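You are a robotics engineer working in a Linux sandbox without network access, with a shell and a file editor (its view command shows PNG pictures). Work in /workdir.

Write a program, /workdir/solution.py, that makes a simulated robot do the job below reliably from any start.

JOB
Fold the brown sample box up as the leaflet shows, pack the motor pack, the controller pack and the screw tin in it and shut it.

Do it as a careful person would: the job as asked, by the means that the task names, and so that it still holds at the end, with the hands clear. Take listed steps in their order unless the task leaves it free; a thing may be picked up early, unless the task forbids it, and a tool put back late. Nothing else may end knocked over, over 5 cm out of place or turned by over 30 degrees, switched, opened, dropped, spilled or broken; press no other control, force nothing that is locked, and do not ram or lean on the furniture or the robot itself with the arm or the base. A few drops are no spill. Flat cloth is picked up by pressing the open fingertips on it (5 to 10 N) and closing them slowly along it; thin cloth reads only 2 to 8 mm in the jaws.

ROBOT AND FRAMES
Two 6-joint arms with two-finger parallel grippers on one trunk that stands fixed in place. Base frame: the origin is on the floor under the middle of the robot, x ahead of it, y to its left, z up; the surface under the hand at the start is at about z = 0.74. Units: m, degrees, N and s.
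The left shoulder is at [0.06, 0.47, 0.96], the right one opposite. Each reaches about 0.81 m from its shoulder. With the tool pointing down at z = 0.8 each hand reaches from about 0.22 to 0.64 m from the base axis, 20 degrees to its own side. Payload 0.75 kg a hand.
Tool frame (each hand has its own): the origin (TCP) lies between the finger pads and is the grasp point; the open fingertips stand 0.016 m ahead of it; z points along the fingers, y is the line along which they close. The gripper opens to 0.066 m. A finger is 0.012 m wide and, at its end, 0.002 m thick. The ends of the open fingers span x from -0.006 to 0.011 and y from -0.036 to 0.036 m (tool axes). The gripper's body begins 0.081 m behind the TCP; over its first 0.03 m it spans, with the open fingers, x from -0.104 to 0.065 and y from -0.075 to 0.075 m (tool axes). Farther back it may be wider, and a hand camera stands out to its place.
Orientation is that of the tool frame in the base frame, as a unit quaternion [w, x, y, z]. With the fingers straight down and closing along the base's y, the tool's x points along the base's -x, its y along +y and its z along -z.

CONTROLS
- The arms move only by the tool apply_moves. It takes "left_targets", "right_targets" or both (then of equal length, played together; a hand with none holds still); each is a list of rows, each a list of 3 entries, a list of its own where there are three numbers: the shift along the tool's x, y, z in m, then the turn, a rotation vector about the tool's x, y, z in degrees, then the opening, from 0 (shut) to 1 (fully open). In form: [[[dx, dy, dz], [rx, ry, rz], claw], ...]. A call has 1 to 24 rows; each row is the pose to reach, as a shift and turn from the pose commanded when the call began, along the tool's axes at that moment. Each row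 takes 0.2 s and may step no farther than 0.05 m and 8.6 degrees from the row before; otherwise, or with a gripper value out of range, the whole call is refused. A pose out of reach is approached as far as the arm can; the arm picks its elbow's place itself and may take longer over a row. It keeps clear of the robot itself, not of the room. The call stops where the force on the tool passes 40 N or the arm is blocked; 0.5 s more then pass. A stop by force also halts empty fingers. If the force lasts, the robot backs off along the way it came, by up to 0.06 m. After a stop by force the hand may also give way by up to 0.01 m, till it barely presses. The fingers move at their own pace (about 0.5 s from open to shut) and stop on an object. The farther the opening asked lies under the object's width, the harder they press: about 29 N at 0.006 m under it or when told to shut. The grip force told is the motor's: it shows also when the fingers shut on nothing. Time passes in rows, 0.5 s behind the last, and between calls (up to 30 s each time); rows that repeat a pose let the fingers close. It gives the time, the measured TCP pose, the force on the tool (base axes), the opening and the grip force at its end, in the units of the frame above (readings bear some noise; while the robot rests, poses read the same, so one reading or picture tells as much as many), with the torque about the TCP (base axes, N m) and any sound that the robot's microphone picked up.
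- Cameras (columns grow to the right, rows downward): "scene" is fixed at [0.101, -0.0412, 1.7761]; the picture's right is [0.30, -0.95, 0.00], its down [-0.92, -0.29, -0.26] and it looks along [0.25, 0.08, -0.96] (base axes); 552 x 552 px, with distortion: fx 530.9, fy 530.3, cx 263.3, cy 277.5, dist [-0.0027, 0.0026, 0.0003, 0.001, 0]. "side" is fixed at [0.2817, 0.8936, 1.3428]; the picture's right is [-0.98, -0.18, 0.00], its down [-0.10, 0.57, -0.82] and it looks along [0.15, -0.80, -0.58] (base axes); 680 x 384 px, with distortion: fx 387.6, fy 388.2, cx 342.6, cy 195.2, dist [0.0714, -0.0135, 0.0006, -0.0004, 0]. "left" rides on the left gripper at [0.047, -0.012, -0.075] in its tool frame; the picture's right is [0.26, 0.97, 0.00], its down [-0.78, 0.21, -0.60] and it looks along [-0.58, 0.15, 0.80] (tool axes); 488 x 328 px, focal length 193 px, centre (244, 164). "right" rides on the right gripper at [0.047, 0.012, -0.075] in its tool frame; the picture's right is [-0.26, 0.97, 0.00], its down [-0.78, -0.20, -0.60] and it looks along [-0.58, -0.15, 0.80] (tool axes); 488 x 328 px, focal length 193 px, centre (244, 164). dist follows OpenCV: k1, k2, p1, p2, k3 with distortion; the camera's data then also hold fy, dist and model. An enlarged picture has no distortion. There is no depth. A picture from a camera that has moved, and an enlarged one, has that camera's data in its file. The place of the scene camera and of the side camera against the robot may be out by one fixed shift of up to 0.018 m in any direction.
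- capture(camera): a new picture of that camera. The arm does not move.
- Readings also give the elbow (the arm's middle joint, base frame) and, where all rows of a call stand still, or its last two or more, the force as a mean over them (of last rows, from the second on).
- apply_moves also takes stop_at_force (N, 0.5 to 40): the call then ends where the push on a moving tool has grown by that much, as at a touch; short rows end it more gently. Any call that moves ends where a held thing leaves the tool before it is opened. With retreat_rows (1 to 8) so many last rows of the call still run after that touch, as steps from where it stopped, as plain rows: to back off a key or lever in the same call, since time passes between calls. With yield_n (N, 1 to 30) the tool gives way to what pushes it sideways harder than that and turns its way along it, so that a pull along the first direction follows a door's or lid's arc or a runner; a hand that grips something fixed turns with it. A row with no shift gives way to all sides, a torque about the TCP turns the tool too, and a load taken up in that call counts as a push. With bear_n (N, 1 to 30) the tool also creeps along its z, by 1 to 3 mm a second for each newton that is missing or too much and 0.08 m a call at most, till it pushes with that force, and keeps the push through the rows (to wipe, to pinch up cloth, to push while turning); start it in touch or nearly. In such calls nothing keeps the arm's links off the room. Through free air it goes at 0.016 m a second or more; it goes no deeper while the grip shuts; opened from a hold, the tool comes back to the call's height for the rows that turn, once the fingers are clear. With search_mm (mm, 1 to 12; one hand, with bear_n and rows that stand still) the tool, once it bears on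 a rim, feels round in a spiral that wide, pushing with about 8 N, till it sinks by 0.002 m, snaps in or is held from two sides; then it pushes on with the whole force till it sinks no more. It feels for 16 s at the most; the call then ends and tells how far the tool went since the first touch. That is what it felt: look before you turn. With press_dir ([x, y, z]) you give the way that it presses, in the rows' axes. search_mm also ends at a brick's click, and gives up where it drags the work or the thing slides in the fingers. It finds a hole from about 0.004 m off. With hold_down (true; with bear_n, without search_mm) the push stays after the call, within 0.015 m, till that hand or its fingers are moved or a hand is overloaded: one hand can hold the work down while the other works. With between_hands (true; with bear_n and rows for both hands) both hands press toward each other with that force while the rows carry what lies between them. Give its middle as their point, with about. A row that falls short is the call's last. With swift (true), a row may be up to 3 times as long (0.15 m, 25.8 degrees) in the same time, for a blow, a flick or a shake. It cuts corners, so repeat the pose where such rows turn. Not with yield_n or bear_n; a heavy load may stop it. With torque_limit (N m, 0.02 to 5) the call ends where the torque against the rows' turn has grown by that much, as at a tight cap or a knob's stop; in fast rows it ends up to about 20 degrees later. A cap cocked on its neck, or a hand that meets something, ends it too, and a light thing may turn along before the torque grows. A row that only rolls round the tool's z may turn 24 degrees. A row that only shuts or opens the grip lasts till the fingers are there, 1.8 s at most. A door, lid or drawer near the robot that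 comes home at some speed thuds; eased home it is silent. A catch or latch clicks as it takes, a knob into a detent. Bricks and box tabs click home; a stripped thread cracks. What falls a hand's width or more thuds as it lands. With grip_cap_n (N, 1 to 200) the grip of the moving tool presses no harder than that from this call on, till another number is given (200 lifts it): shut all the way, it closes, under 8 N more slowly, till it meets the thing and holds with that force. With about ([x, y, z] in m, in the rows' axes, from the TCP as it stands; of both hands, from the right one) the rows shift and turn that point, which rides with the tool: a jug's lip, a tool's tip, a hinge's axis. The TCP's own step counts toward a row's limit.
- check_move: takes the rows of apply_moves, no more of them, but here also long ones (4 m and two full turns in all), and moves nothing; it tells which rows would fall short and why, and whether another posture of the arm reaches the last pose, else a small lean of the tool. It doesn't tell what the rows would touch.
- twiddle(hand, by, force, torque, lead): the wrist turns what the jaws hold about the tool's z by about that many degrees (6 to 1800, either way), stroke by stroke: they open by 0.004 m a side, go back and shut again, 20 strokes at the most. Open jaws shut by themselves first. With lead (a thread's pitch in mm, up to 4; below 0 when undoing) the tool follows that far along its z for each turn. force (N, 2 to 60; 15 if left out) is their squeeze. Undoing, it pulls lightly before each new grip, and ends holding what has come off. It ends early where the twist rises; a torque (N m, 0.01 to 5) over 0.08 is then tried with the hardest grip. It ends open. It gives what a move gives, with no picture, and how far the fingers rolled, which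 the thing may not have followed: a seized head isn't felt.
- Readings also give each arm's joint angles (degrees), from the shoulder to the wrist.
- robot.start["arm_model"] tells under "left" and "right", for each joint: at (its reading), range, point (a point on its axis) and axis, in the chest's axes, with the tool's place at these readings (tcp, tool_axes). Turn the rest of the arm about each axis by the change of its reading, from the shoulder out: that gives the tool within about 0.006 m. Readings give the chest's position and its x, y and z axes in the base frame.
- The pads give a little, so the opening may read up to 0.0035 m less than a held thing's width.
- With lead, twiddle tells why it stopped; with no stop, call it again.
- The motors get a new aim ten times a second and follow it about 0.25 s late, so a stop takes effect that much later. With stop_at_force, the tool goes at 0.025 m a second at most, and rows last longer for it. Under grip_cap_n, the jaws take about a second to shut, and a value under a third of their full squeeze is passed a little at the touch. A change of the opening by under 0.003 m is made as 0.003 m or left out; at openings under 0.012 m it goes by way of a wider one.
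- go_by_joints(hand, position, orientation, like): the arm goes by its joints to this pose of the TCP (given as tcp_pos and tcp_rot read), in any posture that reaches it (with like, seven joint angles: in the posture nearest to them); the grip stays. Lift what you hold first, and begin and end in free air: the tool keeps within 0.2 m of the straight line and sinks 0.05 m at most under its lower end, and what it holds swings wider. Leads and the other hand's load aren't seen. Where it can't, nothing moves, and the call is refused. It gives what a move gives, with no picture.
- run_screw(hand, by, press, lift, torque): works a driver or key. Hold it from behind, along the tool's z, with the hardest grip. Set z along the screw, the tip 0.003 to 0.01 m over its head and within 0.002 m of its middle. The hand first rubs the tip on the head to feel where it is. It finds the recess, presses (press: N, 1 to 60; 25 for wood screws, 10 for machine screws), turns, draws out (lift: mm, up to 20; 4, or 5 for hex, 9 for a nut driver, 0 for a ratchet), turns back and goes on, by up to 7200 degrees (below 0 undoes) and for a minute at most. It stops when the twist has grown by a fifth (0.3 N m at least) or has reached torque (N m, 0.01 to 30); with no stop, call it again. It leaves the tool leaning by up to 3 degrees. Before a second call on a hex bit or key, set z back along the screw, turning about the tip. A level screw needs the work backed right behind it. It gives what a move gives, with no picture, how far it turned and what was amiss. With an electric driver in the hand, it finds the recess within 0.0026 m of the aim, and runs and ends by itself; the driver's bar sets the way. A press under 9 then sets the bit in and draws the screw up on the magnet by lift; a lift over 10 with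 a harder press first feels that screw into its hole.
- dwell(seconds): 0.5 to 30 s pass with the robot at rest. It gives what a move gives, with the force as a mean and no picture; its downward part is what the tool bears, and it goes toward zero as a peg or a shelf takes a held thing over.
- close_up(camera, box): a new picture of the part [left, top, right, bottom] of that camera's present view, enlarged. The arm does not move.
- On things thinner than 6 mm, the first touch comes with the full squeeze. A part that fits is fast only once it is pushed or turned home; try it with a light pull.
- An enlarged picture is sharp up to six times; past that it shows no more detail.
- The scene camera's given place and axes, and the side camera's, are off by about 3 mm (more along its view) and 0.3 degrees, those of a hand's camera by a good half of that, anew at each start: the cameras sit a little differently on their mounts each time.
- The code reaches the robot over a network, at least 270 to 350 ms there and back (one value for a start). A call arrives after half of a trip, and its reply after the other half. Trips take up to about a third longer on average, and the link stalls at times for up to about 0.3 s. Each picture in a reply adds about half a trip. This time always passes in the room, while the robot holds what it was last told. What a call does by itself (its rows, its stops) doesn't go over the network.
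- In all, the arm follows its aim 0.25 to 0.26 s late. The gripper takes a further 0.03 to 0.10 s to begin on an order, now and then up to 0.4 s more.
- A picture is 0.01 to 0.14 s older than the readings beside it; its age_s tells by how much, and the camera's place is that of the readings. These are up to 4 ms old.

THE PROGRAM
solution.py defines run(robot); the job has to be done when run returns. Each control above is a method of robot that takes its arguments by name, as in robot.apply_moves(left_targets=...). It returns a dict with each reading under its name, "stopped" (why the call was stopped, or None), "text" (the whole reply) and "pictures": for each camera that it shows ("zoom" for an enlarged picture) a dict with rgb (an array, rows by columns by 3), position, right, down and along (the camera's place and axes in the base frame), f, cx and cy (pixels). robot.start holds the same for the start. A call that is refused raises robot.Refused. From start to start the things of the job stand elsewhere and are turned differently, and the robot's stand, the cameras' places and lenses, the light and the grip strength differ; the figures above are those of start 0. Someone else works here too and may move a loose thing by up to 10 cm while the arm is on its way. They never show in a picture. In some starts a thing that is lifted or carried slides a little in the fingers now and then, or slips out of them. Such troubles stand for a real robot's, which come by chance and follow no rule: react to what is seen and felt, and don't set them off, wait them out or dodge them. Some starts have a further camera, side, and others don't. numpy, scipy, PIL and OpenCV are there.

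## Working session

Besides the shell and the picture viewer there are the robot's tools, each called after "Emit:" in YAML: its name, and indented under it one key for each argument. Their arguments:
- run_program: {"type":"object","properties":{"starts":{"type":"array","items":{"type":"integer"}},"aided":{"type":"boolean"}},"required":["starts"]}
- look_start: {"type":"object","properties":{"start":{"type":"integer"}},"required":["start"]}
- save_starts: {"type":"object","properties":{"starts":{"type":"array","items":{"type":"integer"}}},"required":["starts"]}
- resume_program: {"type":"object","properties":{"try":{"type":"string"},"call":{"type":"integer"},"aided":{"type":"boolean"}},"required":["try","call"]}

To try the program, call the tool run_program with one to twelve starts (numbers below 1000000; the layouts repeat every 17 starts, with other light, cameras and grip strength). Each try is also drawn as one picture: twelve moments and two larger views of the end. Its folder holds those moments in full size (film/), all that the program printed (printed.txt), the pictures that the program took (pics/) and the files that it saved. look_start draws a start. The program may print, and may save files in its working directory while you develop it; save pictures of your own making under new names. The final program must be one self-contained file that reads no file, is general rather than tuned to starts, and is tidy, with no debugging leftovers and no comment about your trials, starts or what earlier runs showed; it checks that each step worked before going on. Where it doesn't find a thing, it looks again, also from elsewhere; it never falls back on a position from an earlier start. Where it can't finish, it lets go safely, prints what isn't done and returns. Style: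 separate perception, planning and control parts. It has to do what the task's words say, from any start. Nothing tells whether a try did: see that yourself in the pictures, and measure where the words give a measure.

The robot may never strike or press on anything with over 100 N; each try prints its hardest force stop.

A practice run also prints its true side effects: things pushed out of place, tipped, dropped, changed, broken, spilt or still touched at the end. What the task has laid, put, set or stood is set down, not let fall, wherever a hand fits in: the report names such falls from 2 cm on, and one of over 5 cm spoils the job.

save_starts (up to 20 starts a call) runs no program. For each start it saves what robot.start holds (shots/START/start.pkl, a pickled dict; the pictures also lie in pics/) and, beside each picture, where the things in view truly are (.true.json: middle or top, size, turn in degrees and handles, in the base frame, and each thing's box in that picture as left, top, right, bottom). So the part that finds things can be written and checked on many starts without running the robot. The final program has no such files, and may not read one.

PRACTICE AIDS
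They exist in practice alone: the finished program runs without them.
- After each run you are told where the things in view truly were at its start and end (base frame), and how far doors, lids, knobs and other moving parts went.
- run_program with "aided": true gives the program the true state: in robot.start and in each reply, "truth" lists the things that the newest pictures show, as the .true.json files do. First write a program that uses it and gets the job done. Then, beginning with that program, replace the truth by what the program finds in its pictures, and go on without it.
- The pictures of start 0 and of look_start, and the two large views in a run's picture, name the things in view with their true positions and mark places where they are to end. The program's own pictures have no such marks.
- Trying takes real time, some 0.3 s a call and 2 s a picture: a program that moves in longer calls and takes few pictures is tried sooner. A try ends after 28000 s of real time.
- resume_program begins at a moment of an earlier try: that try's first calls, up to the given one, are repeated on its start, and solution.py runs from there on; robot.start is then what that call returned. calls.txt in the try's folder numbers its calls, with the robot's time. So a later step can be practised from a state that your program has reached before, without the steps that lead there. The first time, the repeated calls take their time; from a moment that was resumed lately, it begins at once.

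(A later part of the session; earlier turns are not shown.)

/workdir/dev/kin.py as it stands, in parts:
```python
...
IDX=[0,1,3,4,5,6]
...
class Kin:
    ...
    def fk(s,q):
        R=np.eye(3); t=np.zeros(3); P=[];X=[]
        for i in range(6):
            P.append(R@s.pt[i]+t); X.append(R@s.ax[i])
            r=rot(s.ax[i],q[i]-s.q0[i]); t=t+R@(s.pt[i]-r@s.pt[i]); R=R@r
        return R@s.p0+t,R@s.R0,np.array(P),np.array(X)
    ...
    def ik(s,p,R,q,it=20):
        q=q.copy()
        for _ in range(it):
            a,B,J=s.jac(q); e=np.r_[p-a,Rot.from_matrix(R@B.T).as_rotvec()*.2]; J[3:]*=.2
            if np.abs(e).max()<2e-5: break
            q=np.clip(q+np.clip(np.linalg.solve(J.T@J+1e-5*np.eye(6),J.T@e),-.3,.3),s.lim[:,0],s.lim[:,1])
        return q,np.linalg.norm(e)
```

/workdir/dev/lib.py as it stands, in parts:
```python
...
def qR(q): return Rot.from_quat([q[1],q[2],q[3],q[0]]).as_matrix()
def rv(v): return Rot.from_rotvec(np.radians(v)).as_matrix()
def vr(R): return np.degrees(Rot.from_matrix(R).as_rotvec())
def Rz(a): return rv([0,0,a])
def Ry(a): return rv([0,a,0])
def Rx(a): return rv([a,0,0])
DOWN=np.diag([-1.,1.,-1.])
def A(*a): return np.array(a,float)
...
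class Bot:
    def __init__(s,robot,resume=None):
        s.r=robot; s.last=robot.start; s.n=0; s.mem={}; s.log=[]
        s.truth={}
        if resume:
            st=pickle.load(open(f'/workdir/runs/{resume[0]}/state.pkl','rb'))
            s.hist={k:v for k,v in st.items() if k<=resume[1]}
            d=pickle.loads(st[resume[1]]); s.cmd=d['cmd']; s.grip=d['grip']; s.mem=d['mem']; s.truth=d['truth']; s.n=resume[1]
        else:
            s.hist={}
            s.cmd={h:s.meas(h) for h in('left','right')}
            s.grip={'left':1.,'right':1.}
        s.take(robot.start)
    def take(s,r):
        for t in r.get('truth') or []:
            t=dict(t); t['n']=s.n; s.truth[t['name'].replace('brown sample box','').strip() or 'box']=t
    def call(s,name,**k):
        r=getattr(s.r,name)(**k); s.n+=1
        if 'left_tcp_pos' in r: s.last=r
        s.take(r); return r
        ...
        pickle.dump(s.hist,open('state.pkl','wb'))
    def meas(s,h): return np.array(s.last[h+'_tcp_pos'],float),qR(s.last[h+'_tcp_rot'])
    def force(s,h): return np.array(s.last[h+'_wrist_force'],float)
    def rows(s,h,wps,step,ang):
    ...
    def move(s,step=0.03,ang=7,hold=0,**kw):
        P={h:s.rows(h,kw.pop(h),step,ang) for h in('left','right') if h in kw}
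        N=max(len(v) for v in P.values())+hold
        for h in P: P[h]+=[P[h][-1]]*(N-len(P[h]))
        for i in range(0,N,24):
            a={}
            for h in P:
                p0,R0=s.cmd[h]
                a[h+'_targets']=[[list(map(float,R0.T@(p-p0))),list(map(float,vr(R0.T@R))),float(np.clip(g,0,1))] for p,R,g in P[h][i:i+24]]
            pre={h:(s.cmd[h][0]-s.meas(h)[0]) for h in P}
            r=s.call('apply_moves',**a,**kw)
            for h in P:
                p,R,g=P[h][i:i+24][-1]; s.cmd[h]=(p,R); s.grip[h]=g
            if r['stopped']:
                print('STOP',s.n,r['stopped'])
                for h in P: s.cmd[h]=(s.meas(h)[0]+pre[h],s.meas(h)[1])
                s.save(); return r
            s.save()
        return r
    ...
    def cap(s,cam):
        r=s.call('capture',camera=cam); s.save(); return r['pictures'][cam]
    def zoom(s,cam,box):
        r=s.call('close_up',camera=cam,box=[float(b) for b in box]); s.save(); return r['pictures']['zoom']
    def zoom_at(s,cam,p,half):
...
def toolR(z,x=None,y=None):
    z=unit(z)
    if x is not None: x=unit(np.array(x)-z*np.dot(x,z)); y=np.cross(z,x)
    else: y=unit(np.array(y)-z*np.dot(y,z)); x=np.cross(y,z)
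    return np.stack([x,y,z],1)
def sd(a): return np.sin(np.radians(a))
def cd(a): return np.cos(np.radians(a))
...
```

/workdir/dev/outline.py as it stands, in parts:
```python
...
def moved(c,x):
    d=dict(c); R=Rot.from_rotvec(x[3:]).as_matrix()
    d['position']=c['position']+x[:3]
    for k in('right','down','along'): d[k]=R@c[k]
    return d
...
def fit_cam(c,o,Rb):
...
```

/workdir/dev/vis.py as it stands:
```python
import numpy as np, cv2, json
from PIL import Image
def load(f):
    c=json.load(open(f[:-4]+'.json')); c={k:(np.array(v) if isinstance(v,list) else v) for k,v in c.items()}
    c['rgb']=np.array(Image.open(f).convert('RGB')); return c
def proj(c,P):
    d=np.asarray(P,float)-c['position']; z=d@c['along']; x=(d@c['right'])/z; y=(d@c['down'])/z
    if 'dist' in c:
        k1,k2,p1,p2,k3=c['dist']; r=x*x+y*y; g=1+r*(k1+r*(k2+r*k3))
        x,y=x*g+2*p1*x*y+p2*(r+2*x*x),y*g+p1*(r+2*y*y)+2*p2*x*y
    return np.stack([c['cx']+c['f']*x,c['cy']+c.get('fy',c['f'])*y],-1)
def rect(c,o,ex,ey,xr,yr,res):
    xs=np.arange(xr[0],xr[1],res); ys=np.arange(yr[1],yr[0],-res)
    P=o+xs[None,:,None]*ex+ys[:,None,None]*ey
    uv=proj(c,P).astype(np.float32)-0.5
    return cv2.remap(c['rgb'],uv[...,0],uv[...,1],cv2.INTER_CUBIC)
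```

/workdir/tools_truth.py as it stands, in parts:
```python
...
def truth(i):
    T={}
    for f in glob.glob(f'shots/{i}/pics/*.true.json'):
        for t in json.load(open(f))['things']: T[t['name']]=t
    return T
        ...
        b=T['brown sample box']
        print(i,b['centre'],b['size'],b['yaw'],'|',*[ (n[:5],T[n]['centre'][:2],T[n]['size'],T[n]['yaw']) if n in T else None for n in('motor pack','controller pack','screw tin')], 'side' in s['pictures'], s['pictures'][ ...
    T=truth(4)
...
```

```bash
cd /workdir; cat > dev/core.py <<'E'
import numpy as np, pickle
from scipy.spatial.transform import Rotation as Rot
from lib import qR,rv,vr,Rx,Ry,Rz,DOWN,A,unit,toolR,sd,cd
from kin import Kin,IDX
import outline as ol
TIP=A(0.002,0,0.016)
HANDS=('left','right')
def grav(K,q):
    p,R,P,X=K.fk(q); ms=[(1.2,(P[1]+P[2])/2,1),(1.0,(P[2]+P[4])/2,2),(.4,P[4],3),(.9,p-.12*R[:,2],5)]
    return np.array([sum(np.cross(c-P[i],[0,0,-9.8*m])@X[i] for m,c,j in ms if j>=i) for i in range(6)])
GS=np.array([0,.002,.002,.006,.006,0])
class Arm:
    def __init__(s,h,model):
        s.h=h; s.K=Kin(model); s.par=np.zeros(18); s.q=s.K.q0.copy(); s.cmd=None; s.grip=1.; s.trim=np.zeros(3)
    def dq(s,q): return s.par[:6]*np.radians(2)+s.par[6:12]*GS*grav(s.K,q)
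    def true(s,p,R,q):
        a,B,_,_=s.K.fk(q); c,D,_,_=s.K.fk(q+s.dq(q)); E=D@B.T
        return p+c-a+s.trim,E@R
    def motor(s,p,R,q):
        qt,e=s.K.ik(p-s.trim,R,q+s.dq(q)); qm=qt-s.dq(q); qm=qt-s.dq(qm); a,B,_,_=s.K.fk(qm)
        marg=np.degrees(np.minimum(qm-s.K.lim[:,0],s.K.lim[:,1]-qm)).min()
        return a,B,qm,e,marg
class Plan(Exception): pass
class Bot:
    def __init__(s,robot,resume=None):
        s.r=robot; s.last=robot.start; s.n=0; s.hist={}
        if resume:
            st=pickle.load(open(f'/workdir/runs/{resume[0]}/state.pkl','rb'))
            s.hist={k:v for k,v in st.items() if k<=resume[1]}
            s.arm,s.mem,s.truth=pickle.loads(st[resume[1]]); s.n=resume[1]
            s.cams=pickle.load(open(f'/workdir/runs/{resume[0]}/cams.pkl','rb'))
            if 'left_tcp_pos' not in s.last: s.last=s.mem['last']
        else:
            s.arm={h:Arm(h,robot.start['arm_model'][h]) for h in HANDS}; s.mem={}; s.truth={}
            for h in HANDS: s.arm[h].cmd=s.read(h)
            s.cams={k:{a:(b if a!='rgb' else b.shape) for a,b in v.items()} for k,v in robot.start['pictures'].items()}
        pickle.dump(s.cams,open('cams.pkl','wb'))
        s.take(robot.start)
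    def take(s,r):
        for t in r.get('truth') or []:
            t=dict(t); t['n']=s.n; s.truth[t['name'].replace('brown sample box','').strip() or 'box']=t
    def call(s,name,**k):
        r=getattr(s.r,name)(**k); s.n+=1
        if 'left_tcp_pos' in r: s.last=r; s.mem['last']={k:v for k,v in r.items() if k not in('pictures','truth','text')}
        s.take(r); return r
    def save(s):
        s.hist[s.n]=pickle.dumps((s.arm,s.mem,s.truth)); pickle.dump(s.hist,open('state.pkl','wb'))
    def read(s,h): return np.array(s.last[h+'_tcp_pos'],float),qR(s.last[h+'_tcp_rot'])
    def joints(s,h): return np.radians(np.array(s.last[h+'_joint angles'])[IDX])
    def pose(s,h): return s.arm[h].true(*s.read(h),s.joints(h))
    def aim(s,h): return s.arm[h].true(*s.arm[h].cmd,s.arm[h].q)
    def force(s,h): return np.array(s.last.get(h+'_mean force',s.last[h+'_wrist_force']),float)
    def rows(s,h,wps,step,ang):
        a=s.arm[h]; p,R=s.aim(h); g=a.grip; out=[]; q=a.q
        for w in wps:
            t=np.array(w[0],float) if w[0] is not None else p; S=w[1] if w[1] is not None else R
            g2=w[2] if len(w)>2 and w[2] is not None else g
            d=vr(R.T@S)
            n=max(1,int(np.ceil(max(np.linalg.norm(t-p)/step,np.linalg.norm(d)/ang)-1e-9)))
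            for i in range(1,n+1):
                m,M,q2,e,marg=a.motor(p+(t-p)*i/n,R@rv(d*i/n),q)
                if e>5e-4 or marg<1 or np.abs(q2-q).max()>.7: raise Plan(f'{h} cannot reach {p+(t-p)*i/n} e={e:.4f} q={np.degrees(q2).round()} from {np.degrees(q).round()}')
                q=q2; out.append((m,M,g+(g2-g)*i/n,q))
            p,R,g=t,S,g2
        return out
    def move(s,step=0.03,ang=7,hold=0,**kw):
        P={h:s.rows(h,kw.pop(h),step,ang) for h in HANDS if h in kw}
        N=max(len(v) for v in P.values())+hold
        for h in P: P[h]+=[P[h][-1]]*(N-len(P[h]))
        for i in range(0,N,24):
            a={}
            for h in P:
                p0,R0=s.arm[h].cmd
                a[h+'_targets']=[[list(map(float,R0.T@(p-p0))),list(map(float,vr(R0.T@R))),float(np.clip(g,0,1))] for p,R,g,q in P[h][i:i+24]]
            r=s.call('apply_moves',**a,**kw)
            for h in P:
                p,R,g,q=P[h][i:i+24][-1]; s.arm[h].cmd=(p,R); s.arm[h].grip=g; s.arm[h].q=q
            if r['stopped']:
                print('STOP',s.n,r['stopped'])
                for h in P: s.arm[h].cmd=s.read(h); s.arm[h].q=s.joints(h)
                s.save(); return r
            s.save()
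        return r
    def best_q(s,h,p,R):
        a=s.arm[h]; best=None
        for j4 in(0,60,-60):
          for j6 in(-120,0,120):
            m,M,q,e,marg=a.motor(p,R,np.radians([40,20,90,j4,60,j6])); m,M,q,e,marg=a.motor(p,R,q)
            if e<5e-4 and marg>2 and abs(q[0])<2.2:
                c=abs(q[3])+(q[4]<0)*1+.2*abs(q[5])
                if best is None or c<best[0]: best=(c,m,M,q)
        if best is None: raise Plan(f'{h} no posture for {p} {R}')
        return best[1:]
    def jump(s,h,w):
        m,M,q=s.best_q(h,w[0],w[1]); x=Rot.from_matrix(M).as_quat(); d=np.degrees(q)
        r=s.call('go_by_joints',hand=h,position=list(map(float,m)),orientation=[float(x[i]) for i in(3,0,1,2)],like=[float(v) for v in(d[0],d[1],0,d[2],d[3],d[4],d[5])])
        if r['stopped']: print('JUMP',r['stopped'])
        s.arm[h].cmd=(m,M); s.arm[h].q=q; s.save()
        if len(w)>2 and w[2] is not None and abs(w[2]-s.arm[h].grip)>.01: s.move(**{h:[(None,None,w[2])]})
    def go(s,h,w,**k):
        try:
            q=s.rows(h,[w],.03,7)[-1][3]
            if np.abs(q-s.best_q(h,w[0],w[1])[2]).max()>.3: raise Plan
            s.move(**{h:[w]},**k)
        except Plan: s.jump(h,w)
    def settle(s,h,w,it=3,tol=0.0008,mask=(1,1,1)):
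        for _ in range(it):
            m,M=s.pose(h); e=(w[0]+w[1]@TIP-m-M@TIP)*mask
            if np.linalg.norm(e)<tol: break
            p,R=s.aim(h); s.move(**{h:[(p+e*.9,R)]})
    def cap(s,cam):
        r=s.call('capture',camera=cam); s.save(); return r['pictures'][cam]
    def zoom(s,cam,box):
        r=s.call('close_up',camera=cam,box=[float(b) for b in box]); s.save(); return r['pictures']['zoom']
    def zoom_at(s,cam,p,half):
        c=s.cams[cam]
        d=np.array(p)-c['position']; z=d@c['along']; u=c['cx']+c['f']*(d@c['right'])/z; v=c['cy']+c['f']*(d@c['down'])/z
        H,W=c['rgb'][:2]; w=min(c['f']*half/z*(W/H)**.5,W/2); hh=w*H/W
        u=np.clip(u,w,W-w); v=np.clip(v,hh,H-hh)
        return s.zoom(cam,[u-w,v-hh,u+w,v+hh])
    def ang(s):
        b=s.truth['box']
        nm=lambda k:{'lid':'lid','lid flap':'flap','left lid wing':'Lw','right lid wing':'Rw'}.get(k) or ''.join(w[0] for w in k.split()).upper()
        return f"box {b['centre']} {b['yaw']} t{b['tilt']} "+' '.join(f"{nm(k)}={t['now']:.0f}"+('' if t['n']==s.n else '?') for k,t in sorted(s.truth.items()) if 'now' in t and abs(t['now'])>0.5)
class Fr:
    def __init__(s,c,yaw): s.o=A(c[0],c[1],0.74); s.R=Rz(yaw); s.yaw=yaw
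    def w(s,p,R,g=None,off=TIP):
        R=s.R@R; return (s.o+s.R@np.array(p,float)-R@off,R,g)
    def tip(s,b,h,off=TIP):
        p,R=b.pose(h); return np.round(s.R.T@(p+R@off-s.o)*1000,1)
    def P(s,p): return s.o+s.R@np.array(p,float)
def fin(sign,g=1.): return A(.002,sign*.033*g,.016)
def calibrate(b,F,views):
    obs=[]
    for h in HANDS:
        a=b.arm[h]
        for w in views[h]:
            try: b.go(h,w,step=.045,ang=8.3)
            except Plan as e: print(e); continue
            c=b.cap(h); r=ol.fit_cam(c,F.o,F.R)
            if r is None or r[2]<40 or r[3]>.3: print('bad view',h,r and r[2:4]); continue
            q=b.joints(h); p,R,P,X=a.K.fk(q); J=np.vstack([np.cross(X,c['position']-P).T,X.T])
            M=np.zeros((6,39)); k=18*HANDS.index(h)
            M[:,k:k+18]=np.hstack([J*np.radians(2),J*grav(a.K,q)*GS,np.block([[R*.0015,np.zeros((3,3))],[np.zeros((3,3)),R*np.radians(.2)]])])
            M[0,36]=M[1,37]=-.0005; M[:3,38]=-np.cross([0,0,1],c['position']-F.o)*.006; M[5,38]=-.006
            W=np.linalg.inv(np.linalg.cholesky(r[1]+np.diag([.0004]*3+[.0015]*3)**2)); obs.append((W@M,W@r[0]))
        b.go(h,PARK[h],step=.045,ang=8.3)
    M=np.vstack([o[0] for o in obs]); y=np.concatenate([o[1] for o in obs]); x=np.linalg.solve(M.T@M+np.eye(39),M.T@y)
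    print('calib chi',np.mean((y-M@x)**2),len(obs),x.round(1))
    b.arm['left'].par=x[:18]; b.arm['right'].par=x[18:36]
    return Fr(F.o[:2]+x[36:38]*.0005,F.yaw+np.degrees(x[38]*.006))
PARK={'left':(A(.3,.47,1.02),DOWN,1),'right':(A(.32,-.3,1.0),DOWN,1)}
def views(F):
    def v(p,ty,tx,roll): return (A(F.o[0]+p[0],F.o[1]+p[1],.74+p[2]),Rx(ty)@Ry(tx)@DOWN@Rz(roll),1)
    return {'left':[v((-.02,.15,.14),0,0,-70),v((-.03,.1,.1),-15,15,0),v((0,.08,.12),-10,0,90),v((0,.0,.1),-40,10,70),v((-.02,-.05,.1),-45,20,0),v((0,-.06,.13),-30,0,-80),v((.03,.1,.13),-25,-10,-100)],
            'right':[v((-.02,-.17,.14),10,0,70),v((-.03,-.1,.12),30,15,0),v((0,-.1,.12),25,0,-60),v((0,-.03,.1),45,10,-80),v((-.02,.02,.1),50,20,0),v((0,0,.13),40,0,80),v((.02,-.1,.13),30,-10,100)]}
E
cat > solution.py <<'E'
import sys; sys.path.insert(0,'/workdir/dev')
from core import *
def run(robot):
    b=Bot(robot)
    t=b.truth['box']; F=Fr(t['centre'],t['yaw'])
    for h in HANDS: b.jump(h,PARK[h]); print(b.read(h)[0])
    F=b.mem['F']=calibrate(b,F,views(F)); print(F.o,F.yaw)
    b.zoom_at('scene',F.P([0,.06,0]),.29); print('CAL',b.n)
    RL=toolR([0,-sd(30),-cd(30)],x=[-1,0,0])
    RR=toolR([0,sd(30),-cd(30)],x=[-1,0,0])
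    b.go('left',F.w([0,.03,.1],RL,0)); b.go('right',F.w([0,-.19,.1],RR,1,fin(-1)))
    b.move(left=[F.w([0,.03,.015],RL)],right=[F.w([0,-.19,.012],RR,1,fin(-1))])
    for z in (.006,.003,0,-.003):
        b.move(left=[F.w([0,.03,z+.001],RL)],right=[F.w([0,-.19,z],RR,1,fin(-1))],hold=2)
        print(z,'L',F.tip(b,'left'),b.force('left'),'R',F.tip(b,'right',fin(-1)),b.force('right'))
    b.move(left=[F.w([0,.03,-.007],RL)]); b.cap('right'); print('HOLD',b.n)
    for y,z in ((-.185,0),(-.18,0),(-.177,0),(-.174,0),(-.174,.003),(-.174,.006),(-.173,.01),(-.172,.015),(-.171,.02),(-.168,.03)):
        b.move(right=[F.w([0,y,z],RR,1,fin(-1))],hold=2)
        print(y,z,'L',F.tip(b,'left'),'R',F.tip(b,'right',fin(-1)),b.force('right'),b.ang())
        if z in(.003,.03): b.cap('right')
    b.zoom_at('side',F.P([0,-.15,0]),.1)
E
```

```text
(no output)
```

Emit:
run_program:
  starts: [0]
  aided: true

```text
start 0: the program ran to its end; ended at 85 s after 53 calls; force stops 0; side effects: sample box is still touched; picture: runs/006_start0/film.png
truly, at the start (base frame, m): brown sample box middle [0.382, 0.159, 0.741], turned 25.0 degrees; motor pack middle [0.466, -0.169, 0.751], turned -46.0 degrees; brown sample box inside top [0.381, 0.16, 0.743], turned 25.0 degrees; controller pack middle [0.306, -0.26, 0.75], turned -6.0 degrees; screw tin middle [0.634, -0.077, 0.75], turned 50.0 degrees; brown sample box left front ear middle [0.32, 0.017, 0.741], turned to -0.0 degrees (shut 90.0, open 0.0); brown sample box left side middle [0.276, 0.11, 0.741], turned to 0.0 degrees (shut 90.0, open 0.0); brown sample box front wall middle [0.424, 0.067, 0.741], turned to -0.0 degrees (shut 90.0, open 0.0); brown sample box wall top middle [0.436, 0.041,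 0.741], turned to -0.0 degrees (shut 90.0, open 0.0); brown sample box inner wall middle [0.448, 0.016, 0.741], turned to -0.0 degrees (shut 90.0, open 0.0); brown sample box left back ear middle [0.234, 0.201, 0.741], turned to 0.0 degrees (shut 90.0, open 0.0); brown sample box back wall middle [0.339, 0.25, 0.741], turned to -0.0 degrees (shut 90.0, open 0.0); brown sample box right front ear middle [0.53, 0.114, 0.741], turned to -0.0 degrees (shut 90.0, open 0.0); brown sample box right side middle [0.487, 0.207, 0.741], turned to 0.0 degrees (shut 90.0, open 0.0); brown sample box right back ear middle [0.445, 0.299, 0.741], turned to 0.0 degrees (shut 90.0, open 0.0); brown sample box left lid wing middle [0.202, 0.296, 0.741], turned to 0.0 degrees (shut 90.0, open 0.0)
truly, at the end (base frame, m): brown sample box middle [0.386, 0.153, 0.741], turned 25.0 degrees; motor pack middle [0.466, -0.169, 0.751], turned -46.0 degrees; brown sample box inside top [0.385, 0.155, 0.743], turned 25.0 degrees; controller pack middle [0.306, -0.26, 0.75], turned -6.0 degrees; screw tin middle [0.634, -0.077, 0.75], turned 50.0 degrees; brown sample box inner wall middle [0.451, 0.011, 0.742], turned to -0.0 degrees (shut 90.0, open 0.0); brown sample box wall top middle [0.44, 0.036, 0.742], turned to -0.0 degrees (shut 90.0, open 0.0); brown sample box front wall middle [0.428, 0.061, 0.742], turned to 0.0 degrees (shut 90.0, open 0.0); brown sample box back wall middle [0.343, 0.245, 0.742], turned to 0.0 degrees (shut 90.0, open 0.0); brown sample box right side middle [0.491, 0.202, 0.742], turned to 0.0 degrees (shut 90.0, open 0.0); brown sample box left front ear middle [0.323, 0.012, 0.742], turned to 0.0 degrees (shut 90.0, open 0.0); brown sample box left side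 middle [0.28, 0.105, 0.742], turned to 0.0 degrees (shut 90.0, open 0.0); brown sample box right back ear middle [0.449, 0.293, 0.742], turned to 0.0 degrees (shut 90.0, open 0.0); brown sample box left back ear middle [0.238, 0.196, 0.742], turned to 0.0 degrees (shut 90.0, open 0.0); brown sample box right front ear middle [0.534, 0.109, 0.742], turned to 0.0 degrees (shut 90.0, open 0.0); brown sample box lid middle [0.303, 0.332, 0.742], turned to -0.0 degrees (shut 90.0, open 0.0)
truly, parts that move: brown sample box left front ear turns from 90 (shut) to 0 (open) degrees: -0 at the start, -0 to -0 on the way, 0 at the end; brown sample box left side turns from 90 (shut) to 0 (open) degrees: 0 at the start, 0 to 0 on the way, 0 at the end; brown sample box front wall turns from 90 (shut) to 0 (open) degrees: -0 at the start, -0 to 0.3 on the way, 0 at the end; brown sample box wall top turns from 90 (shut) to 0 (open) degrees: -0 at the start, -0 to -0 on the way, -0 at the end; brown sample box inner wall turns from 90 (shut) to 0 (open) degrees: -0 at the start, -0 to -0 on the way, -0 at the end; brown sample box left back ear turns from 90 (shut) to 0 (open) degrees: 0 at the start, 0 to 0 on the way, 0 at the end; brown sample box back wall turns from 90 (shut) to 0 (open) degrees: -0 at the start, -0 to -0 on the way, 0 at the end; brown sample box right front ear turns from 90 (shut) to 0 (open) degrees: -0 at the start, -0 to -0 on the way, 0 at the end
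[0.3002 0.4682 1.0162]
[ 0.3199 -0.2987  0.9938]
right no posture for [0.362 0.179 0.84 ] [[-0.9397  0.     -0.342 ]
 [-0.262   0.6428  0.7198]
 [ 0.2198  0.766  -0.604 ]]
calib chi 1.7319836049011599 13 [ 0.4  0.2  0.  -0.9 -0.3 -0.8  0.  -0.4  0.2  0.6 -0.4  0.  -0.8 -0.8  0.6  0.8  1.   0.2 -0.5 -0.  -0.1  1.3  0.4 -1.1  0.   0.1 -0.3 -0.2 -0.1  0.   0.8 -0.1  0.8  0.6 -2.3 -0.1  0.1 -0.  -0.3]
[0.382 0.159 0.74 ] 24.89627056907293
CAL 31
0.006 L [ 1.5 31.6  4.6] [ 0.47 -0.23  1.43] R [  -1.7 -194.5    1. ] [ 0.62 -1.    4.66]
0.003 L [ 1.3 31.6  2.6] [-0.6   1.06  4.47] R [  -1.6 -194.5    0.8] [-2.58 -4.25  7.72]
0 L [ 1.7 30.8  2.5] [-3.24  3.81 11.82] R [  -1.4 -194.6    0.7] [-5.64 -7.17 10.85]
-0.003 L [ 2.  29.2  2.6] [-4.94  5.98 17.26] R [  -1.4 -194.5    1. ] [ -8.41 -11.14  14.44]
HOLD 40
-0.185 0 L [ 2.5 26.9  2.3] R [  -1.3 -194.5    1. ] [-6.62 -9.36 13.41] box [0.385, 0.155, 0.741] 25.0 t0 
-0.18 0 L [ 2.7 26.7  2.3] R [  -1.  -194.4    0.9] [-11.3  -14.76  15.4 ] box [0.385, 0.154, 0.741] 25.0 t0 
-0.177 0 L [ 2.7 26.6  2.3] R [   0.5 -193.3    0.5] [-10.25 -14.7   15.24] box [0.385, 0.154, 0.741] 25.0 t0 
-0.174 0 L [ 2.9 26.5  2.4] R [   1.7 -192.7    0.6] [ -9.31 -14.37  14.18] box [0.385, 0.154, 0.741] 25.0 t0 
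-0.174 0.003 L [ 2.9 26.3  2.4] R [   1.7 -192.6    0.7] [ -7.16 -11.83  12.02] box [0.385, 0.154, 0.741] 25.0 t0 
-0.174 0.006 L [ 2.9 26.1  2.4] R [   1.7 -192.5    0.7] [ -7.   -10.9    8.85] box [0.385, 0.154, 0.741] 25.0 t0 
-0.173 0.01 L [ 2.8 25.9  2.5] R [   0.9 -189.2    0.8] [-3.97 -8.14  4.81] box [0.385, 0.154, 0.741] 25.0 t0 
-0.172 0.015 L [ 2.7 25.8  2.3] R [  -1.8 -185.3    1.7] [-5.42 -8.6   1.24] box [0.386, 0.154, 0.741] 25.0 t0 
-0.171 0.02 L [ 2.7 25.7  2.3] R [  -2.8 -183.6    3.9] [-4.08 -6.43  0.47] box [0.386, 0.154, 0.741] 25.0 t0 
-0.168 0.03 L [ 2.8 25.6  2.4] R [  -8.1 -173.9    7.3] [-2.53 -3.1  -0.67] box [0.386, 0.153, 0.741] 25.0 t0
```

```bash
cd /workdir; cat > /tmp/c.py <<'E'
import sys; sys.path.insert(0,'dev')
from core import *
st=pickle.load(open('runs/006_start0/state.pkl','rb'))
for h in HANDS:
    D=[];T=[];N=[];prev=None
    for n in sorted(st):
        arm,mem,tr=pickle.loads(st[n]); l=mem['last']; a=arm[h]
        if prev is not None and np.allclose(prev,a.q): continue
        mv=a.q-prev if prev is not None else a.q*0; prev=a.q
        q=np.radians(np.array(l[h+'_joint angles'])[IDX]); q,_=a.K.ik(np.array(l[h+'_tcp_pos']),qR(l[h+'_tcp_rot']),q)
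        p,R,J=a.K.jac(q); w=np.r_[l[h+'_wrist_force'],l[h+'_wrist_torque']]
        D.append(a.q-q); T.append(-J.T@w); N.append(n)
        print(h[0],n,'dq',np.round(np.degrees(a.q-q),2),'tau',np.round(-J.T@w,2),'mv',np.sign(mv).astype(int))
    D=np.array(D);T=np.array(T)
    print([np.round(np.polyfit(D[:,i],T[:,i],1),2) for i in range(6)])
E
python3 /tmp/c.py
```

```text
l 1 dq [-0.52 -0.85 -0.04  0.11 -0.14 -0.53] tau [-0.21  0.24  1.34 -0.25  0.62 -0.05] mv [0 0 0 0 0 0]
l 3 dq [ 0.2   0.01 -1.14 -0.04 -0.04  0.59] tau [-0.09 -0.25 -1.14  0.   -0.63  0.01] mv [ 1  1 -1  1 -1  1]
l 5 dq [ 0.01 -0.11 -1.    0.26  0.34 -0.26] tau [-0.11 -0.06 -1.47  0.22 -0.86 -0.04] mv [-1  1 -1  1  1 -1]
l 7 dq [ 0.29 -1.59 -0.   -0.09 -0.18 -0.19] tau [-0.09  0.    1.14 -0.1   0.67 -0.03] mv [ 1 -1 -1 -1 -1 -1]
l 9 dq [-0.03 -0.33 -0.8   0.89  0.13 -0.43] tau [-0.35 -0.07 -0.82  0.19 -0.41 -0.02] mv [-1  1 -1  1  1 -1]
l 11 dq [ 0.27 -0.4  -0.9   0.34  0.32  0.66] tau [-0.7  -0.14 -1.51  0.51 -0.84  0.04] mv [ 1  1 -1  1  1  1]
l 13 dq [ 0.37 -1.71 -1.12 -0.62  0.1   1.22] tau [ 0.53 -1.34 -0.7   0.33  0.15  0.05] mv [ 1 -1  1 -1 -1  1]
l 15 dq [ 0.18 -1.45  0.43  0.27 -0.5   0.19] tau [ 0.56 -0.58  0.51  0.06  0.54  0.01] mv [-1 -1  1 -1 -1  1]
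l 17 dq [ 0.05 -0.92 -0.55 -0.35  0.21 -0.35] tau [-0.03 -0.06  0.16 -0.15  0.21 -0.06] mv [-1 -1 -1 -1  1 -1]
l 32 dq [ 0.39 -0.37 -0.97  0.34 -0.12  0.12] tau [-0.18  0.39 -0.57  0.06 -0.4   0.03] mv [ 1  1  1  1 -1  1]
l 34 dq [ 0.32 -0.03  0.21  3.08 -0.14 -2.77] tau [ 0.06  0.47  0.35 -0.03 -0.02  0.01] mv [ 1  1  1  1 -1 -1]
l 35 dq [ 0.25 -0.34  0.06  0.08  0.09 -0.26] tau [-0.17  0.46  0.42 -0.07 -0.18 -0.02] mv [-1  1 -1  1 -1 -1]
l 36 dq [ 0.23 -0.14 -0.08 -0.24  0.1   0.05] tau [ 0.48  2.04  0.69 -0.07 -0.08 -0.  ] mv [-1  1 -1  1 -1 -1]
l 37 dq [ 0.25  0.28 -0.12  0.25  0.02 -0.51] tau [ 0.02  3.78  0.3  -0.02 -0.56  0.01] mv [-1  1 -1  1  1 -1]
l 38 dq [ 0.25  0.69 -0.18 -0.24 -0.15 -0.02] tau [ 0.2   6.11  0.78 -0.07 -0.81  0.01] mv [-1  1 -1  1  1 -1]
l 39 dq [ 0.26  1.36 -0.18  0.48 -0.29 -0.77] tau [ 0.63  8.25  0.86 -0.13 -0.99 -0.05] mv [-1  1 -1  1  1 -1]
[array([25.48, -0.04]), array([150.84,   2.18]), array([86.15,  0.62]), array([-0.05,  0.03]), array([-48.5 ,  -0.24]), array([ 0.84, -0.  ])]
r 1 dq [ 0.01 -0.03  0.03 -0.04 -0.02  0.1 ] tau [-0.01 -0.12 -0.31 -0.01 -0.15  0.01] mv [0 0 0 0 0 0]
r 2 dq [-0.17 -1.24  0.11 -0.06 -0.19 -0.05] tau [-0.18  0.15  1.   -0.18  0.53 -0.09] mv [-1 -1  1 -1 -1 -1]
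r 18 dq [ 0.24  0.01 -1.66  0.08  0.08  0.56] tau [-0.34 -0.64 -1.74  0.08 -1.13  0.06] mv [ 1  1 -1  1 -1  1]
r 20 dq [-0.34 -0.56 -0.96  0.75  0.1  -0.79] tau [-1.06 -0.59 -1.68  0.1  -1.31 -0.03] mv [-1  1 -1  1 -1 -1]
r 22 dq [ 0.31 -2.3  -0.17 -0.01  0.03 -0.42] tau [ 0.28  0.16  1.63 -0.19  1.32 -0.09] mv [ 1 -1  1 -1 -1 -1]
r 24 dq [-0.47 -0.59 -1.19  0.72  0.34 -0.66] tau [-0.5  -0.99 -1.64  0.28 -1.21 -0.03] mv [-1  1 -1  1 -1 -1]
r 26 dq [ 0.2  -0.8  -0.62  0.43 -0.45  0.26] tau [-0.5  -0.57 -1.4   0.03 -1.48  0.02] mv [ 1  1 -1 -1  1  1]
r 28 dq [-0.07 -2.39  0.22 -0.03 -0.32  0.18] tau [ 0.67 -0.11  1.24  0.11  0.97  0.05] mv [-1 -1  1 -1 -1  1]
r 30 dq [ 0.18 -1.6   0.45 -0.29  0.09 -0.22] tau [ 0.07 -0.16  0.85 -0.02  0.74 -0.04] mv [-1 -1  1 -1  1 -1]
r 33 dq [ 0.38  0.46 -3.38  0.25  1.34  0.26] tau [-0.92 -0.71 -1.78  0.03 -1.66 -0.06] mv [ 1  1 -1  1 -1 -1]
r 34 dq [ 0.22 -1.13  0.8   0.69 -0.78 -0.92] tau [ 0.14  0.59  0.1  -0.03 -0.22 -0.05] mv [-1  1  1  1 -1 -1]
r 35 dq [ 0.25 -0.43  0.01  0.47 -0.3  -0.6 ] tau [ 0.45  3.61  1.78 -0.29  0.   -0.11] mv [-1  1 -1  1 -1 -1]
r 36 dq [ 0.29 -0.11 -0.11  0.38 -0.46 -0.59] tau [ 0.79  3.74  0.88 -0.01 -0.99 -0.14] mv [ 1  1 -1  1 -1 -1]
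r 37 dq [ 0.36  0.11 -0.    0.28 -0.8  -0.77] tau [ 0.52  4.43  0.42 -0.09 -1.88 -0.23] mv [-1  1 -1  1 -1 -1]
r 38 dq [ 0.41  0.4   0.    0.19 -1.1  -1.07] tau [ 0.39  5.83  0.35 -0.15 -2.74 -0.33] mv [-1  1 -1  1 -1 -1]
r 41 dq [ 0.88  0.56 -0.91 -0.01 -0.69 -0.22] tau [ 0.33  5.42  0.71 -0.25 -2.14 -0.25] mv [ 1  1 -1 -1  1  1]
r 42 dq [ 1.33  0.81 -1.42 -0.   -0.75 -0.08] tau [ 0.8   5.64 -0.22  0.03 -3.27 -0.34] mv [ 1  1 -1 -1  1  1]
r 43 dq [ 1.52  0.42 -0.68  0.18 -1.15 -0.38] tau [ 1.75  5.27 -0.3   0.34 -3.21 -0.31] mv [ 1  1 -1 -1  1  1]
r 44 dq [ 1.75  0.44 -0.68  0.2  -1.13 -0.38] tau [ 1.86  4.92 -0.31  0.39 -3.02 -0.3 ] mv [ 1  1 -1 -1  1  1]
r 45 dq [ 1.7   0.04 -0.43  0.28 -1.06 -0.27] tau [ 1.47  3.93 -0.24  0.3  -2.41 -0.24] mv [-1 -1  1 -1  1  1]
r 47 dq [ 1.64 -0.22 -0.43  0.39 -0.76 -0.1 ] tau [ 1.17  2.69 -0.62  0.37 -2.18 -0.1 ] mv [ 1 -1  1 -1  1  1]
r 48 dq [ 1.31 -0.64 -0.28  0.63 -0.48  0.1 ] tau [ 0.67  1.02 -0.95  0.36 -1.67  0.03] mv [ 1 -1 -1 -1  1  1]
r 49 dq [ 0.96 -1.04 -0.25  0.66 -0.47  0.08] tau [-0.18 -0.88 -1.96  0.34 -1.78  0.05] mv [ 1 -1 -1 -1  1  1]
r 50 dq [ 0.9  -1.53  0.18  0.61 -0.76  0.01] tau [ 0.57 -0.87 -1.65  0.51 -1.41  0.06] mv [ 1 -1 -1 -1  1  1]
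r 51 dq [ 0.27 -2.05 -0.12  0.12 -0.59  0.2 ] tau [-0.12 -1.22 -1.16  0.21 -0.65  0.04] mv [ 1 -1 -1 -1  1  1]
[array([50.78, -0.17]), array([107.98,   2.63]), array([39.65,  0.04]), array([17.98,  0.  ]), array([62.87, -0.79]), array([ 9.53, -0.06])]
```

```bash
cd /workdir; cat > solution.py <<'E'
import sys; sys.path.insert(0,'/workdir/dev')
from core import *
def run(robot):
    b=Bot(robot); log=[]
    r=b.call('check_move',left_targets=[[[0,0,0],[0,0,0],1],[[-1,0,0],[0,0,0],1]]); print(r['text'])
    def mq(h):
        a=b.arm[h]; return a.K.ik(*b.read(h),b.joints(h))[0]
    def jmove(dq,n=4,hold=1):
        W={}
        for h in HANDS:
            a=b.arm[h]; W[h]=[a.K.fk(a.q+np.radians(dq)*i/n)[:2] for i in range(1,n+1)]
        b.move(**W,hold=hold,step=.049,ang=8.5)
        for h in HANDS:
            a=b.arm[h]; log.append((h,k,np.array(dq),a.q.copy(),mq(h),grav(a.K,a.q),b.force(h),b.last[h+'_wrist_torque']))
    for k,(x,y,ty,tx) in enumerate(((.3,.4,0,0),(.35,.2,15,0),(.35,.13,50,0),(.45,.25,30,10))):
        if k==0:
            for h in HANDS: r=b.jump(h,(A(x,y if h=='left' else -y,.93),DOWN,1)); print(b.last['text'][:150])
        b.move(left=[(A(x,y,.93),Rx(-ty)@Ry(-tx)@DOWN)],right=[(A(x,-y,.93),Rx(ty)@Ry(-tx)@DOWN)])
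        for s in(1,-1):
            for j in range(3): jmove(s*A(1,1,1,1,1,1)*(3 if j==0 else 1.))
        for j in range(8): jmove(A(1,1,1,1,1,1)*.3,1,0)
        jmove(-A(1,1,1,1,1,1)*4,1,0)
        jmove(A(1,1,1,1,1,1)*4,1,0)
    pickle.dump(log,open('id.pkl','wb'))
E
cat > /tmp/c.py <<'E'
import sys,glob; sys.path.insert(0,'dev')
from core import *
for f in sorted(glob.glob('runs/*/id.pkl'))[-2:]:
  L=pickle.load(open(f,'rb'))
  for h in HANDS:
    for k in range(4):
        E=[e for e in L if e[0]==h and e[1]==k]; D=np.degrees([e[3]-e[4] for e in E])
        up=D[1:3].mean(0); dn=D[4:6].mean(0)
        print(h[0],k,'g',E[0][5][1:5].round(1),'bias',((up+dn)/2).round(2),'fric',((up-dn)/2).round(2))
        if k==2 and h=='right' and '9' in f[-9:]: print(D.round(2))
E
```

```text
(no output)
```

Emit:
run_program:
  starts: [0,9]

```text
start 0: the program ran to its end; ended at 103 s after 71 calls; force stops 0; side effects: none; picture: runs/007_start0/film.png
truly, at the start (base frame, m): brown sample box middle [0.382, 0.159, 0.741], turned 25.0 degrees; motor pack middle [0.466, -0.169, 0.751], turned -46.0 degrees; brown sample box inside top [0.381, 0.16, 0.743], turned 25.0 degrees; controller pack middle [0.306, -0.26, 0.75], turned -6.0 degrees; screw tin middle [0.634, -0.077, 0.75], turned 50.0 degrees; brown sample box left front ear middle [0.32, 0.017, 0.741], turned to -0.0 degrees (shut 90.0, open 0.0); brown sample box left side middle [0.276, 0.11, 0.741], turned to 0.0 degrees (shut 90.0, open 0.0); brown sample box front wall middle [0.424, 0.067, 0.741], turned to -0.0 degrees (shut 90.0, open 0.0); brown sample box wall top middle [0.436, 0.041, 0.741], turned to -0.0 degrees (shut 90.0, open 0.0); brown sample box inner wall middle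 [0.448, 0.016, 0.741], turned to -0.0 degrees (shut 90.0, open 0.0); brown sample box left back ear middle [0.234, 0.201, 0.741], turned to 0.0 degrees (shut 90.0, open 0.0); brown sample box back wall middle [0.339, 0.25, 0.741], turned to -0.0 degrees (shut 90.0, open 0.0); brown sample box right front ear middle [0.53, 0.114, 0.741], turned to -0.0 degrees (shut 90.0, open 0.0); brown sample box right side middle [0.487, 0.207, 0.741], turned to 0.0 degrees (shut 90.0, open 0.0); brown sample box right back ear middle [0.445, 0.299, 0.741], turned to 0.0 degrees (shut 90.0, open 0.0); brown sample box left lid wing middle [0.202, 0.296, 0.741], turned to 0.0 degrees (shut 90.0, open 0.0)
truly, at the end (base frame, m): brown sample box middle [0.382, 0.159, 0.741], turned 25.0 degrees; motor pack middle [0.466, -0.169, 0.751], turned -46.0 degrees; brown sample box inside top [0.381, 0.16, 0.743], turned 25.0 degrees; controller pack middle [0.306, -0.26, 0.75], turned -6.0 degrees; screw tin middle [0.634, -0.077, 0.75], turned 50.0 degrees; brown sample box right back ear middle [0.445, 0.299, 0.741], turned to 0.0 degrees (shut 90.0, open 0.0); brown sample box back wall middle [0.339, 0.25, 0.741], turned to -0.0 degrees (shut 90.0, open 0.0); brown sample box right side middle [0.487, 0.207, 0.741], turned to 0.0 degrees (shut 90.0, open 0.0); brown sample box right lid wing middle [0.393, 0.385, 0.741], turned to 0.0 degrees (shut 90.0, open 0.0); brown sample box lid middle [0.299, 0.338, 0.741], turned to -0.0 degrees (shut 90.0, open 0.0); brown sample box right front ear middle [0.53, 0.114, 0.741], turned to -0.0 degrees (shut 90.0, open 0.0); brown sample box front wall middle [0.424, 0.067, 0.741], turned to -0.0 degrees (shut 90.0, open 0.0); brown sample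 box left back ear middle [0.234, 0.201, 0.741], turned to 0.0 degrees (shut 90.0, open 0.0); brown sample box left side middle [0.276, 0.11, 0.741], turned to 0.0 degrees (shut 90.0, open 0.0); brown sample box wall top middle [0.436, 0.041, 0.741], turned to -0.0 degrees (shut 90.0, open 0.0); brown sample box left lid wing middle [0.202, 0.296, 0.741], turned to 0.0 degrees (shut 90.0, open 0.0)
truly, parts that move: brown sample box left front ear turns from 90 (shut) to 0 (open) degrees: -0 at the start, -0 to -0 on the way, -0 at the end; brown sample box left side turns from 90 (shut) to 0 (open) degrees: 0 at the start, 0 to 0 on the way, 0 at the end; brown sample box front wall turns from 90 (shut) to 0 (open) degrees: -0 at the start, -0 to -0 on the way, -0 at the end; brown sample box wall top turns from 90 (shut) to 0 (open) degrees: -0 at the start, -0 to -0 on the way, -0 at the end; brown sample box inner wall turns from 90 (shut) to 0 (open) degrees: -0 at the start, -0 to -0 on the way, -0 at the end; brown sample box left back ear turns from 90 (shut) to 0 (open) degrees: 0 at the start, 0 to 0 on the way, 0 at the end; brown sample box back wall turns from 90 (shut) to 0 (open) degrees: -0 at the start, -0 to -0 on the way, -0 at the end; brown sample box right front ear turns from 90 (shut) to 0 (open) degrees: -0 at the start, -0 to -0 on the way, -0 at the end
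left hand would fall short: row 2 (row 2: the arm is stretched; short by 0.919 m and 0.0 degrees; no clear posture reaches the last pose from here)
clock: 2.8
left_tcp_pos: [0.2985, 0.3989, 0.9261]
left_tcp_rot: [-0.008, 0.0, 1.0, 0.003]
left_wrist_force: [3.2, -1.9, 0.9]
left_wrist_torque: [-0.02
clock: 4.6
left_tcp_pos: [0.2981, 0.399, 0.9259]
left_tcp_rot: [-0.008, 0.0, 1.0, 0.003]
left_wrist_force: [2.5, -1.3, 0.2]
left_wrist_torque: [-0.01,

start 9: the program ran to its end; ended at 105 s after 71 calls; force stops 0; side effects: none; picture: runs/007_start9/film.png
truly, at the start (base frame, m): brown sample box middle [0.343, 0.16, 0.741], turned 4.0 degrees; motor pack middle [0.355, -0.247, 0.751], turned -122.0 degrees; brown sample box inside top [0.343, 0.162, 0.743], turned 4.0 degrees; controller pack middle [0.528, -0.241, 0.75], turned -77.0 degrees; screw tin middle [0.385, -0.089, 0.75], turned -9.0 degrees; brown sample box left front ear middle [0.235, 0.049, 0.741], turned to -0.0 degrees (shut 90.0, open 0.0); brown sample box left side middle [0.227, 0.151, 0.741], turned to 0.0 degrees (shut 90.0, open 0.0); brown sample box front wall middle [0.35, 0.059, 0.741], turned to -0.0 degrees (shut 90.0, open 0.0); brown sample box wall top middle [0.352, 0.031, 0.741], turned to -0.0 degrees (shut 90.0, open 0.0); brown sample box inner wall middle [0.354, 0.004, 0.741], turned to -0.0 degrees (shut 90.0, open 0.0); brown sample box left back ear middle [0.22, 0.252, 0.741], turned to 0.0 degrees (shut 90.0, open 0.0); brown sample box back wall middle [0.335, 0.261, 0.741], turned to -0.0 degrees (shut 90.0, open 0.0); brown sample box right front ear middle [0.466, 0.066, 0.741], turned to -0.0 degrees (shut 90.0, open 0.0); brown sample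 box right side middle [0.459, 0.168, 0.741], turned to 0.0 degrees (shut 90.0, open 0.0); brown sample box right back ear middle [0.451, 0.269, 0.741], turned to 0.0 degrees (shut 90.0, open 0.0); brown sample box left lid wing middle [0.222, 0.352, 0.741], turned to 0.0 degrees (shut 90.0, open 0.0)
truly, at the end (base frame, m): brown sample box middle [0.343, 0.16, 0.741], turned 4.0 degrees; motor pack middle [0.355, -0.247, 0.751], turned -122.0 degrees; brown sample box inside top [0.343, 0.162, 0.743], turned 4.0 degrees; controller pack middle [0.528, -0.241, 0.75], turned -77.0 degrees; screw tin middle [0.385, -0.089, 0.75], turned -9.0 degrees; brown sample box right back ear middle [0.451, 0.269, 0.741], turned to 0.0 degrees (shut 90.0, open 0.0); brown sample box right side middle [0.459, 0.168, 0.741], turned to 0.0 degrees (shut 90.0, open 0.0); brown sample box back wall middle [0.335, 0.261, 0.741], turned to -0.0 degrees (shut 90.0, open 0.0); brown sample box right lid wing middle [0.433, 0.367, 0.741], turned to 0.0 degrees (shut 90.0, open 0.0); brown sample box lid middle [0.328, 0.357, 0.741], turned to 0.0 degrees (shut 90.0, open 0.0); brown sample box right front ear middle [0.466, 0.066, 0.741], turned to -0.0 degrees (shut 90.0, open 0.0); brown sample box front wall middle [0.35, 0.059, 0.741], turned to -0.0 degrees (shut 90.0, open 0.0); brown sample box left back ear middle [0.22, 0.252, 0.741], turned to 0.0 degrees (shut 90.0, open 0.0); brown sample box left side middle [0.227, 0.151, 0.741], turned to 0.0 degrees (shut 90.0, open 0.0); brown sample box wall top middle [0.352, 0.031, 0.741], turned to -0.0 degrees (shut 90.0, open 0.0); brown sample box left lid wing middle [0.222, 0.352, 0.741], turned to 0.0 degrees (shut 90.0,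 open 0.0)
truly, parts that move: brown sample box left front ear turns from 90 (shut) to 0 (open) degrees: -0 at the start, -0 to -0 on the way, -0 at the end; brown sample box left side turns from 90 (shut) to 0 (open) degrees: 0 at the start, 0 to 0 on the way, 0 at the end; brown sample box front wall turns from 90 (shut) to 0 (open) degrees: -0 at the start, -0 to -0 on the way, -0 at the end; brown sample box wall top turns from 90 (shut) to 0 (open) degrees: -0 at the start, -0 to -0 on the way, -0 at the end; brown sample box inner wall turns from 90 (shut) to 0 (open) degrees: -0 at the start, -0 to -0 on the way, -0 at the end; brown sample box left back ear turns from 90 (shut) to 0 (open) degrees: 0 at the start, 0 to 0 on the way, 0 at the end; brown sample box back wall turns from 90 (shut) to 0 (open) degrees: -0 at the start, -0 to -0 on the way, -0 at the end; brown sample box right front ear turns from 90 (shut) to 0 (open) degrees: -0 at the start, -0 to -0 on the way, -0 at the end
left hand would fall short: row 2 (row 2: joint 3, 5 at its end (1 is at the shoulder); short by 0.861 m and 0.0 degrees; no clear posture reaches the last pose from here)
clock: 2.6
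left_tcp_pos: [0.2991, 0.3994, 0.9259]
left_tcp_rot: [-0.01, 0.001, 1.0, 0.003]
left_wrist_force: [3.7, -1.4, -0.7]
left_wrist_torque: [-0.
clock: 4.9
left_tcp_pos: [0.298, 0.3998, 0.9257]
left_tcp_rot: [-0.01, 0.001, 1.0, 0.003]
left_wrist_force: [3.1, -1.3, 0.0]
left_wrist_torque: [0.01,
```

```bash
cd /workdir; python3 /tmp/c.py
```

```text
l 0 g [ 4.3  4.3 -0.  -0.1] bias [ 0.05 -0.5  -0.43  0.03 -0.04  0.02] fric [0.39 0.38 0.39 0.1  0.09 0.49]
l 1 g [ 7.6  4.5 -0.2 -0. ] bias [ 0.01 -0.77 -0.64  0.    0.16  0.11] fric [0.2  0.62 0.36 0.08 0.21 0.39]
l 2 g [ 7.6  4.  -0.3 -0.3] bias [-0.02 -0.92 -0.57 -0.    0.12  0.13] fric [0.19 0.58 0.43 0.04 0.13 0.17]
l 3 g [ 8.1  4.5 -0.3 -0. ] bias [ 0.02 -0.99 -0.5   0.15 -0.25  0.15] fric [0.2  0.69 0.27 0.09 0.11 0.18]
r 0 g [ 4.3  4.3 -0.  -0.1] bias [-0.07 -0.61 -0.34  0.09 -0.04 -0.07] fric [0.24 0.25 0.44 0.1  0.17 0.4 ]
r 1 g [ 7.6  4.5 -0.2 -0. ] bias [ 0.03 -0.84 -0.44  0.17 -0.04  0.14] fric [0.22 0.54 0.32 0.18 0.11 0.27]
r 2 g [ 7.6  4.  -0.3 -0.3] bias [-0.11 -0.81 -0.6   0.08  0.28 -0.12] fric [0.25 0.53 0.44 0.14 0.17 0.23]
r 3 g [ 8.1  4.5 -0.3 -0. ] bias [-0.07 -0.88 -0.5   0.22  0.06  0.  ] fric [0.29 0.56 0.37 0.   0.1  0.51]
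l 0 g [ 4.3  4.3 -0.  -0.1] bias [ 0.01 -0.51 -0.44  0.14  0.11 -0.1 ] fric [0.21 0.48 0.35 0.09 0.24 0.06]
l 1 g [ 7.6  4.5 -0.2 -0. ] bias [ 0.02 -0.93 -0.41  0.14 -0.06  0.09] fric [0.27 0.57 0.37 0.06 0.13 0.26]
l 2 g [ 7.6  4.  -0.3 -0.3] bias [-0.05 -0.92 -0.55  0.06  0.23  0.14] fric [ 0.26  0.52  0.36 -0.17  0.15  0.48]
l 3 g [ 8.1  4.5 -0.3 -0. ] bias [-0.01 -1.   -0.53  0.22  0.12  0.05] fric [ 0.3   0.67  0.33 -0.11  0.15  0.36]
r 0 g [ 4.3  4.3 -0.  -0.1] bias [ 0.02 -0.46 -0.5   0.07  0.05 -0.02] fric [0.28 0.36 0.48 0.1  0.14 0.5 ]
r 1 g [ 7.6  4.5 -0.2 -0. ] bias [ 0.01 -0.86 -0.47  0.11 -0.    0.02] fric [0.28 0.5  0.55 0.13 0.11 0.24]
r 2 g [ 7.6  4.  -0.3 -0.3] bias [-0.05 -0.86 -0.54  0.1   0.19  0.06] fric [0.26 0.59 0.42 0.08 0.23 0.37]
[[ 0.12 -0.47  0.3   0.77  0.24 -0.11]
 [ 0.18 -0.24 -0.27 -0.03  0.54  0.54]
 [ 0.24 -0.29  0.02  0.4   0.31  0.34]
 [-0.25 -1.39 -1.14 -0.3  -0.04  0.15]
 [-0.26 -1.6  -0.82  0.28 -0.24 -0.46]
 [-0.36 -1.31 -1.11 -0.23  0.15 -0.16]
 [-0.06 -0.97 -0.77  0.01  0.23  0.19]
 [ 0.26 -0.7  -0.45  0.25  0.28  0.21]
 [ 0.3  -0.33 -0.15  0.35  0.11  0.31]
 [ 0.14 -0.34 -0.03  0.23  0.32  0.02]
 [ 0.21 -0.17 -0.33 -0.02  0.4  -0.01]
 [ 0.34 -0.37 -0.26 -0.39  0.3   0.56]
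 [ 0.21 -0.43  0.09  0.31  0.18  0.16]
 [ 0.17 -0.33 -0.08 -0.22  0.4   0.42]
 [-0.45 -1.32 -1.1   0.26  0.1  -0.89]
 [ 0.29 -0.54  0.33  0.55  0.01  0.29]]
r 3 g [ 8.1  4.5 -0.3 -0. ] bias [-0.05 -0.87 -0.64  0.07  0.12 -0.01] fric [ 0.27  0.51  0.51  0.03 -0.09  0.17]
```

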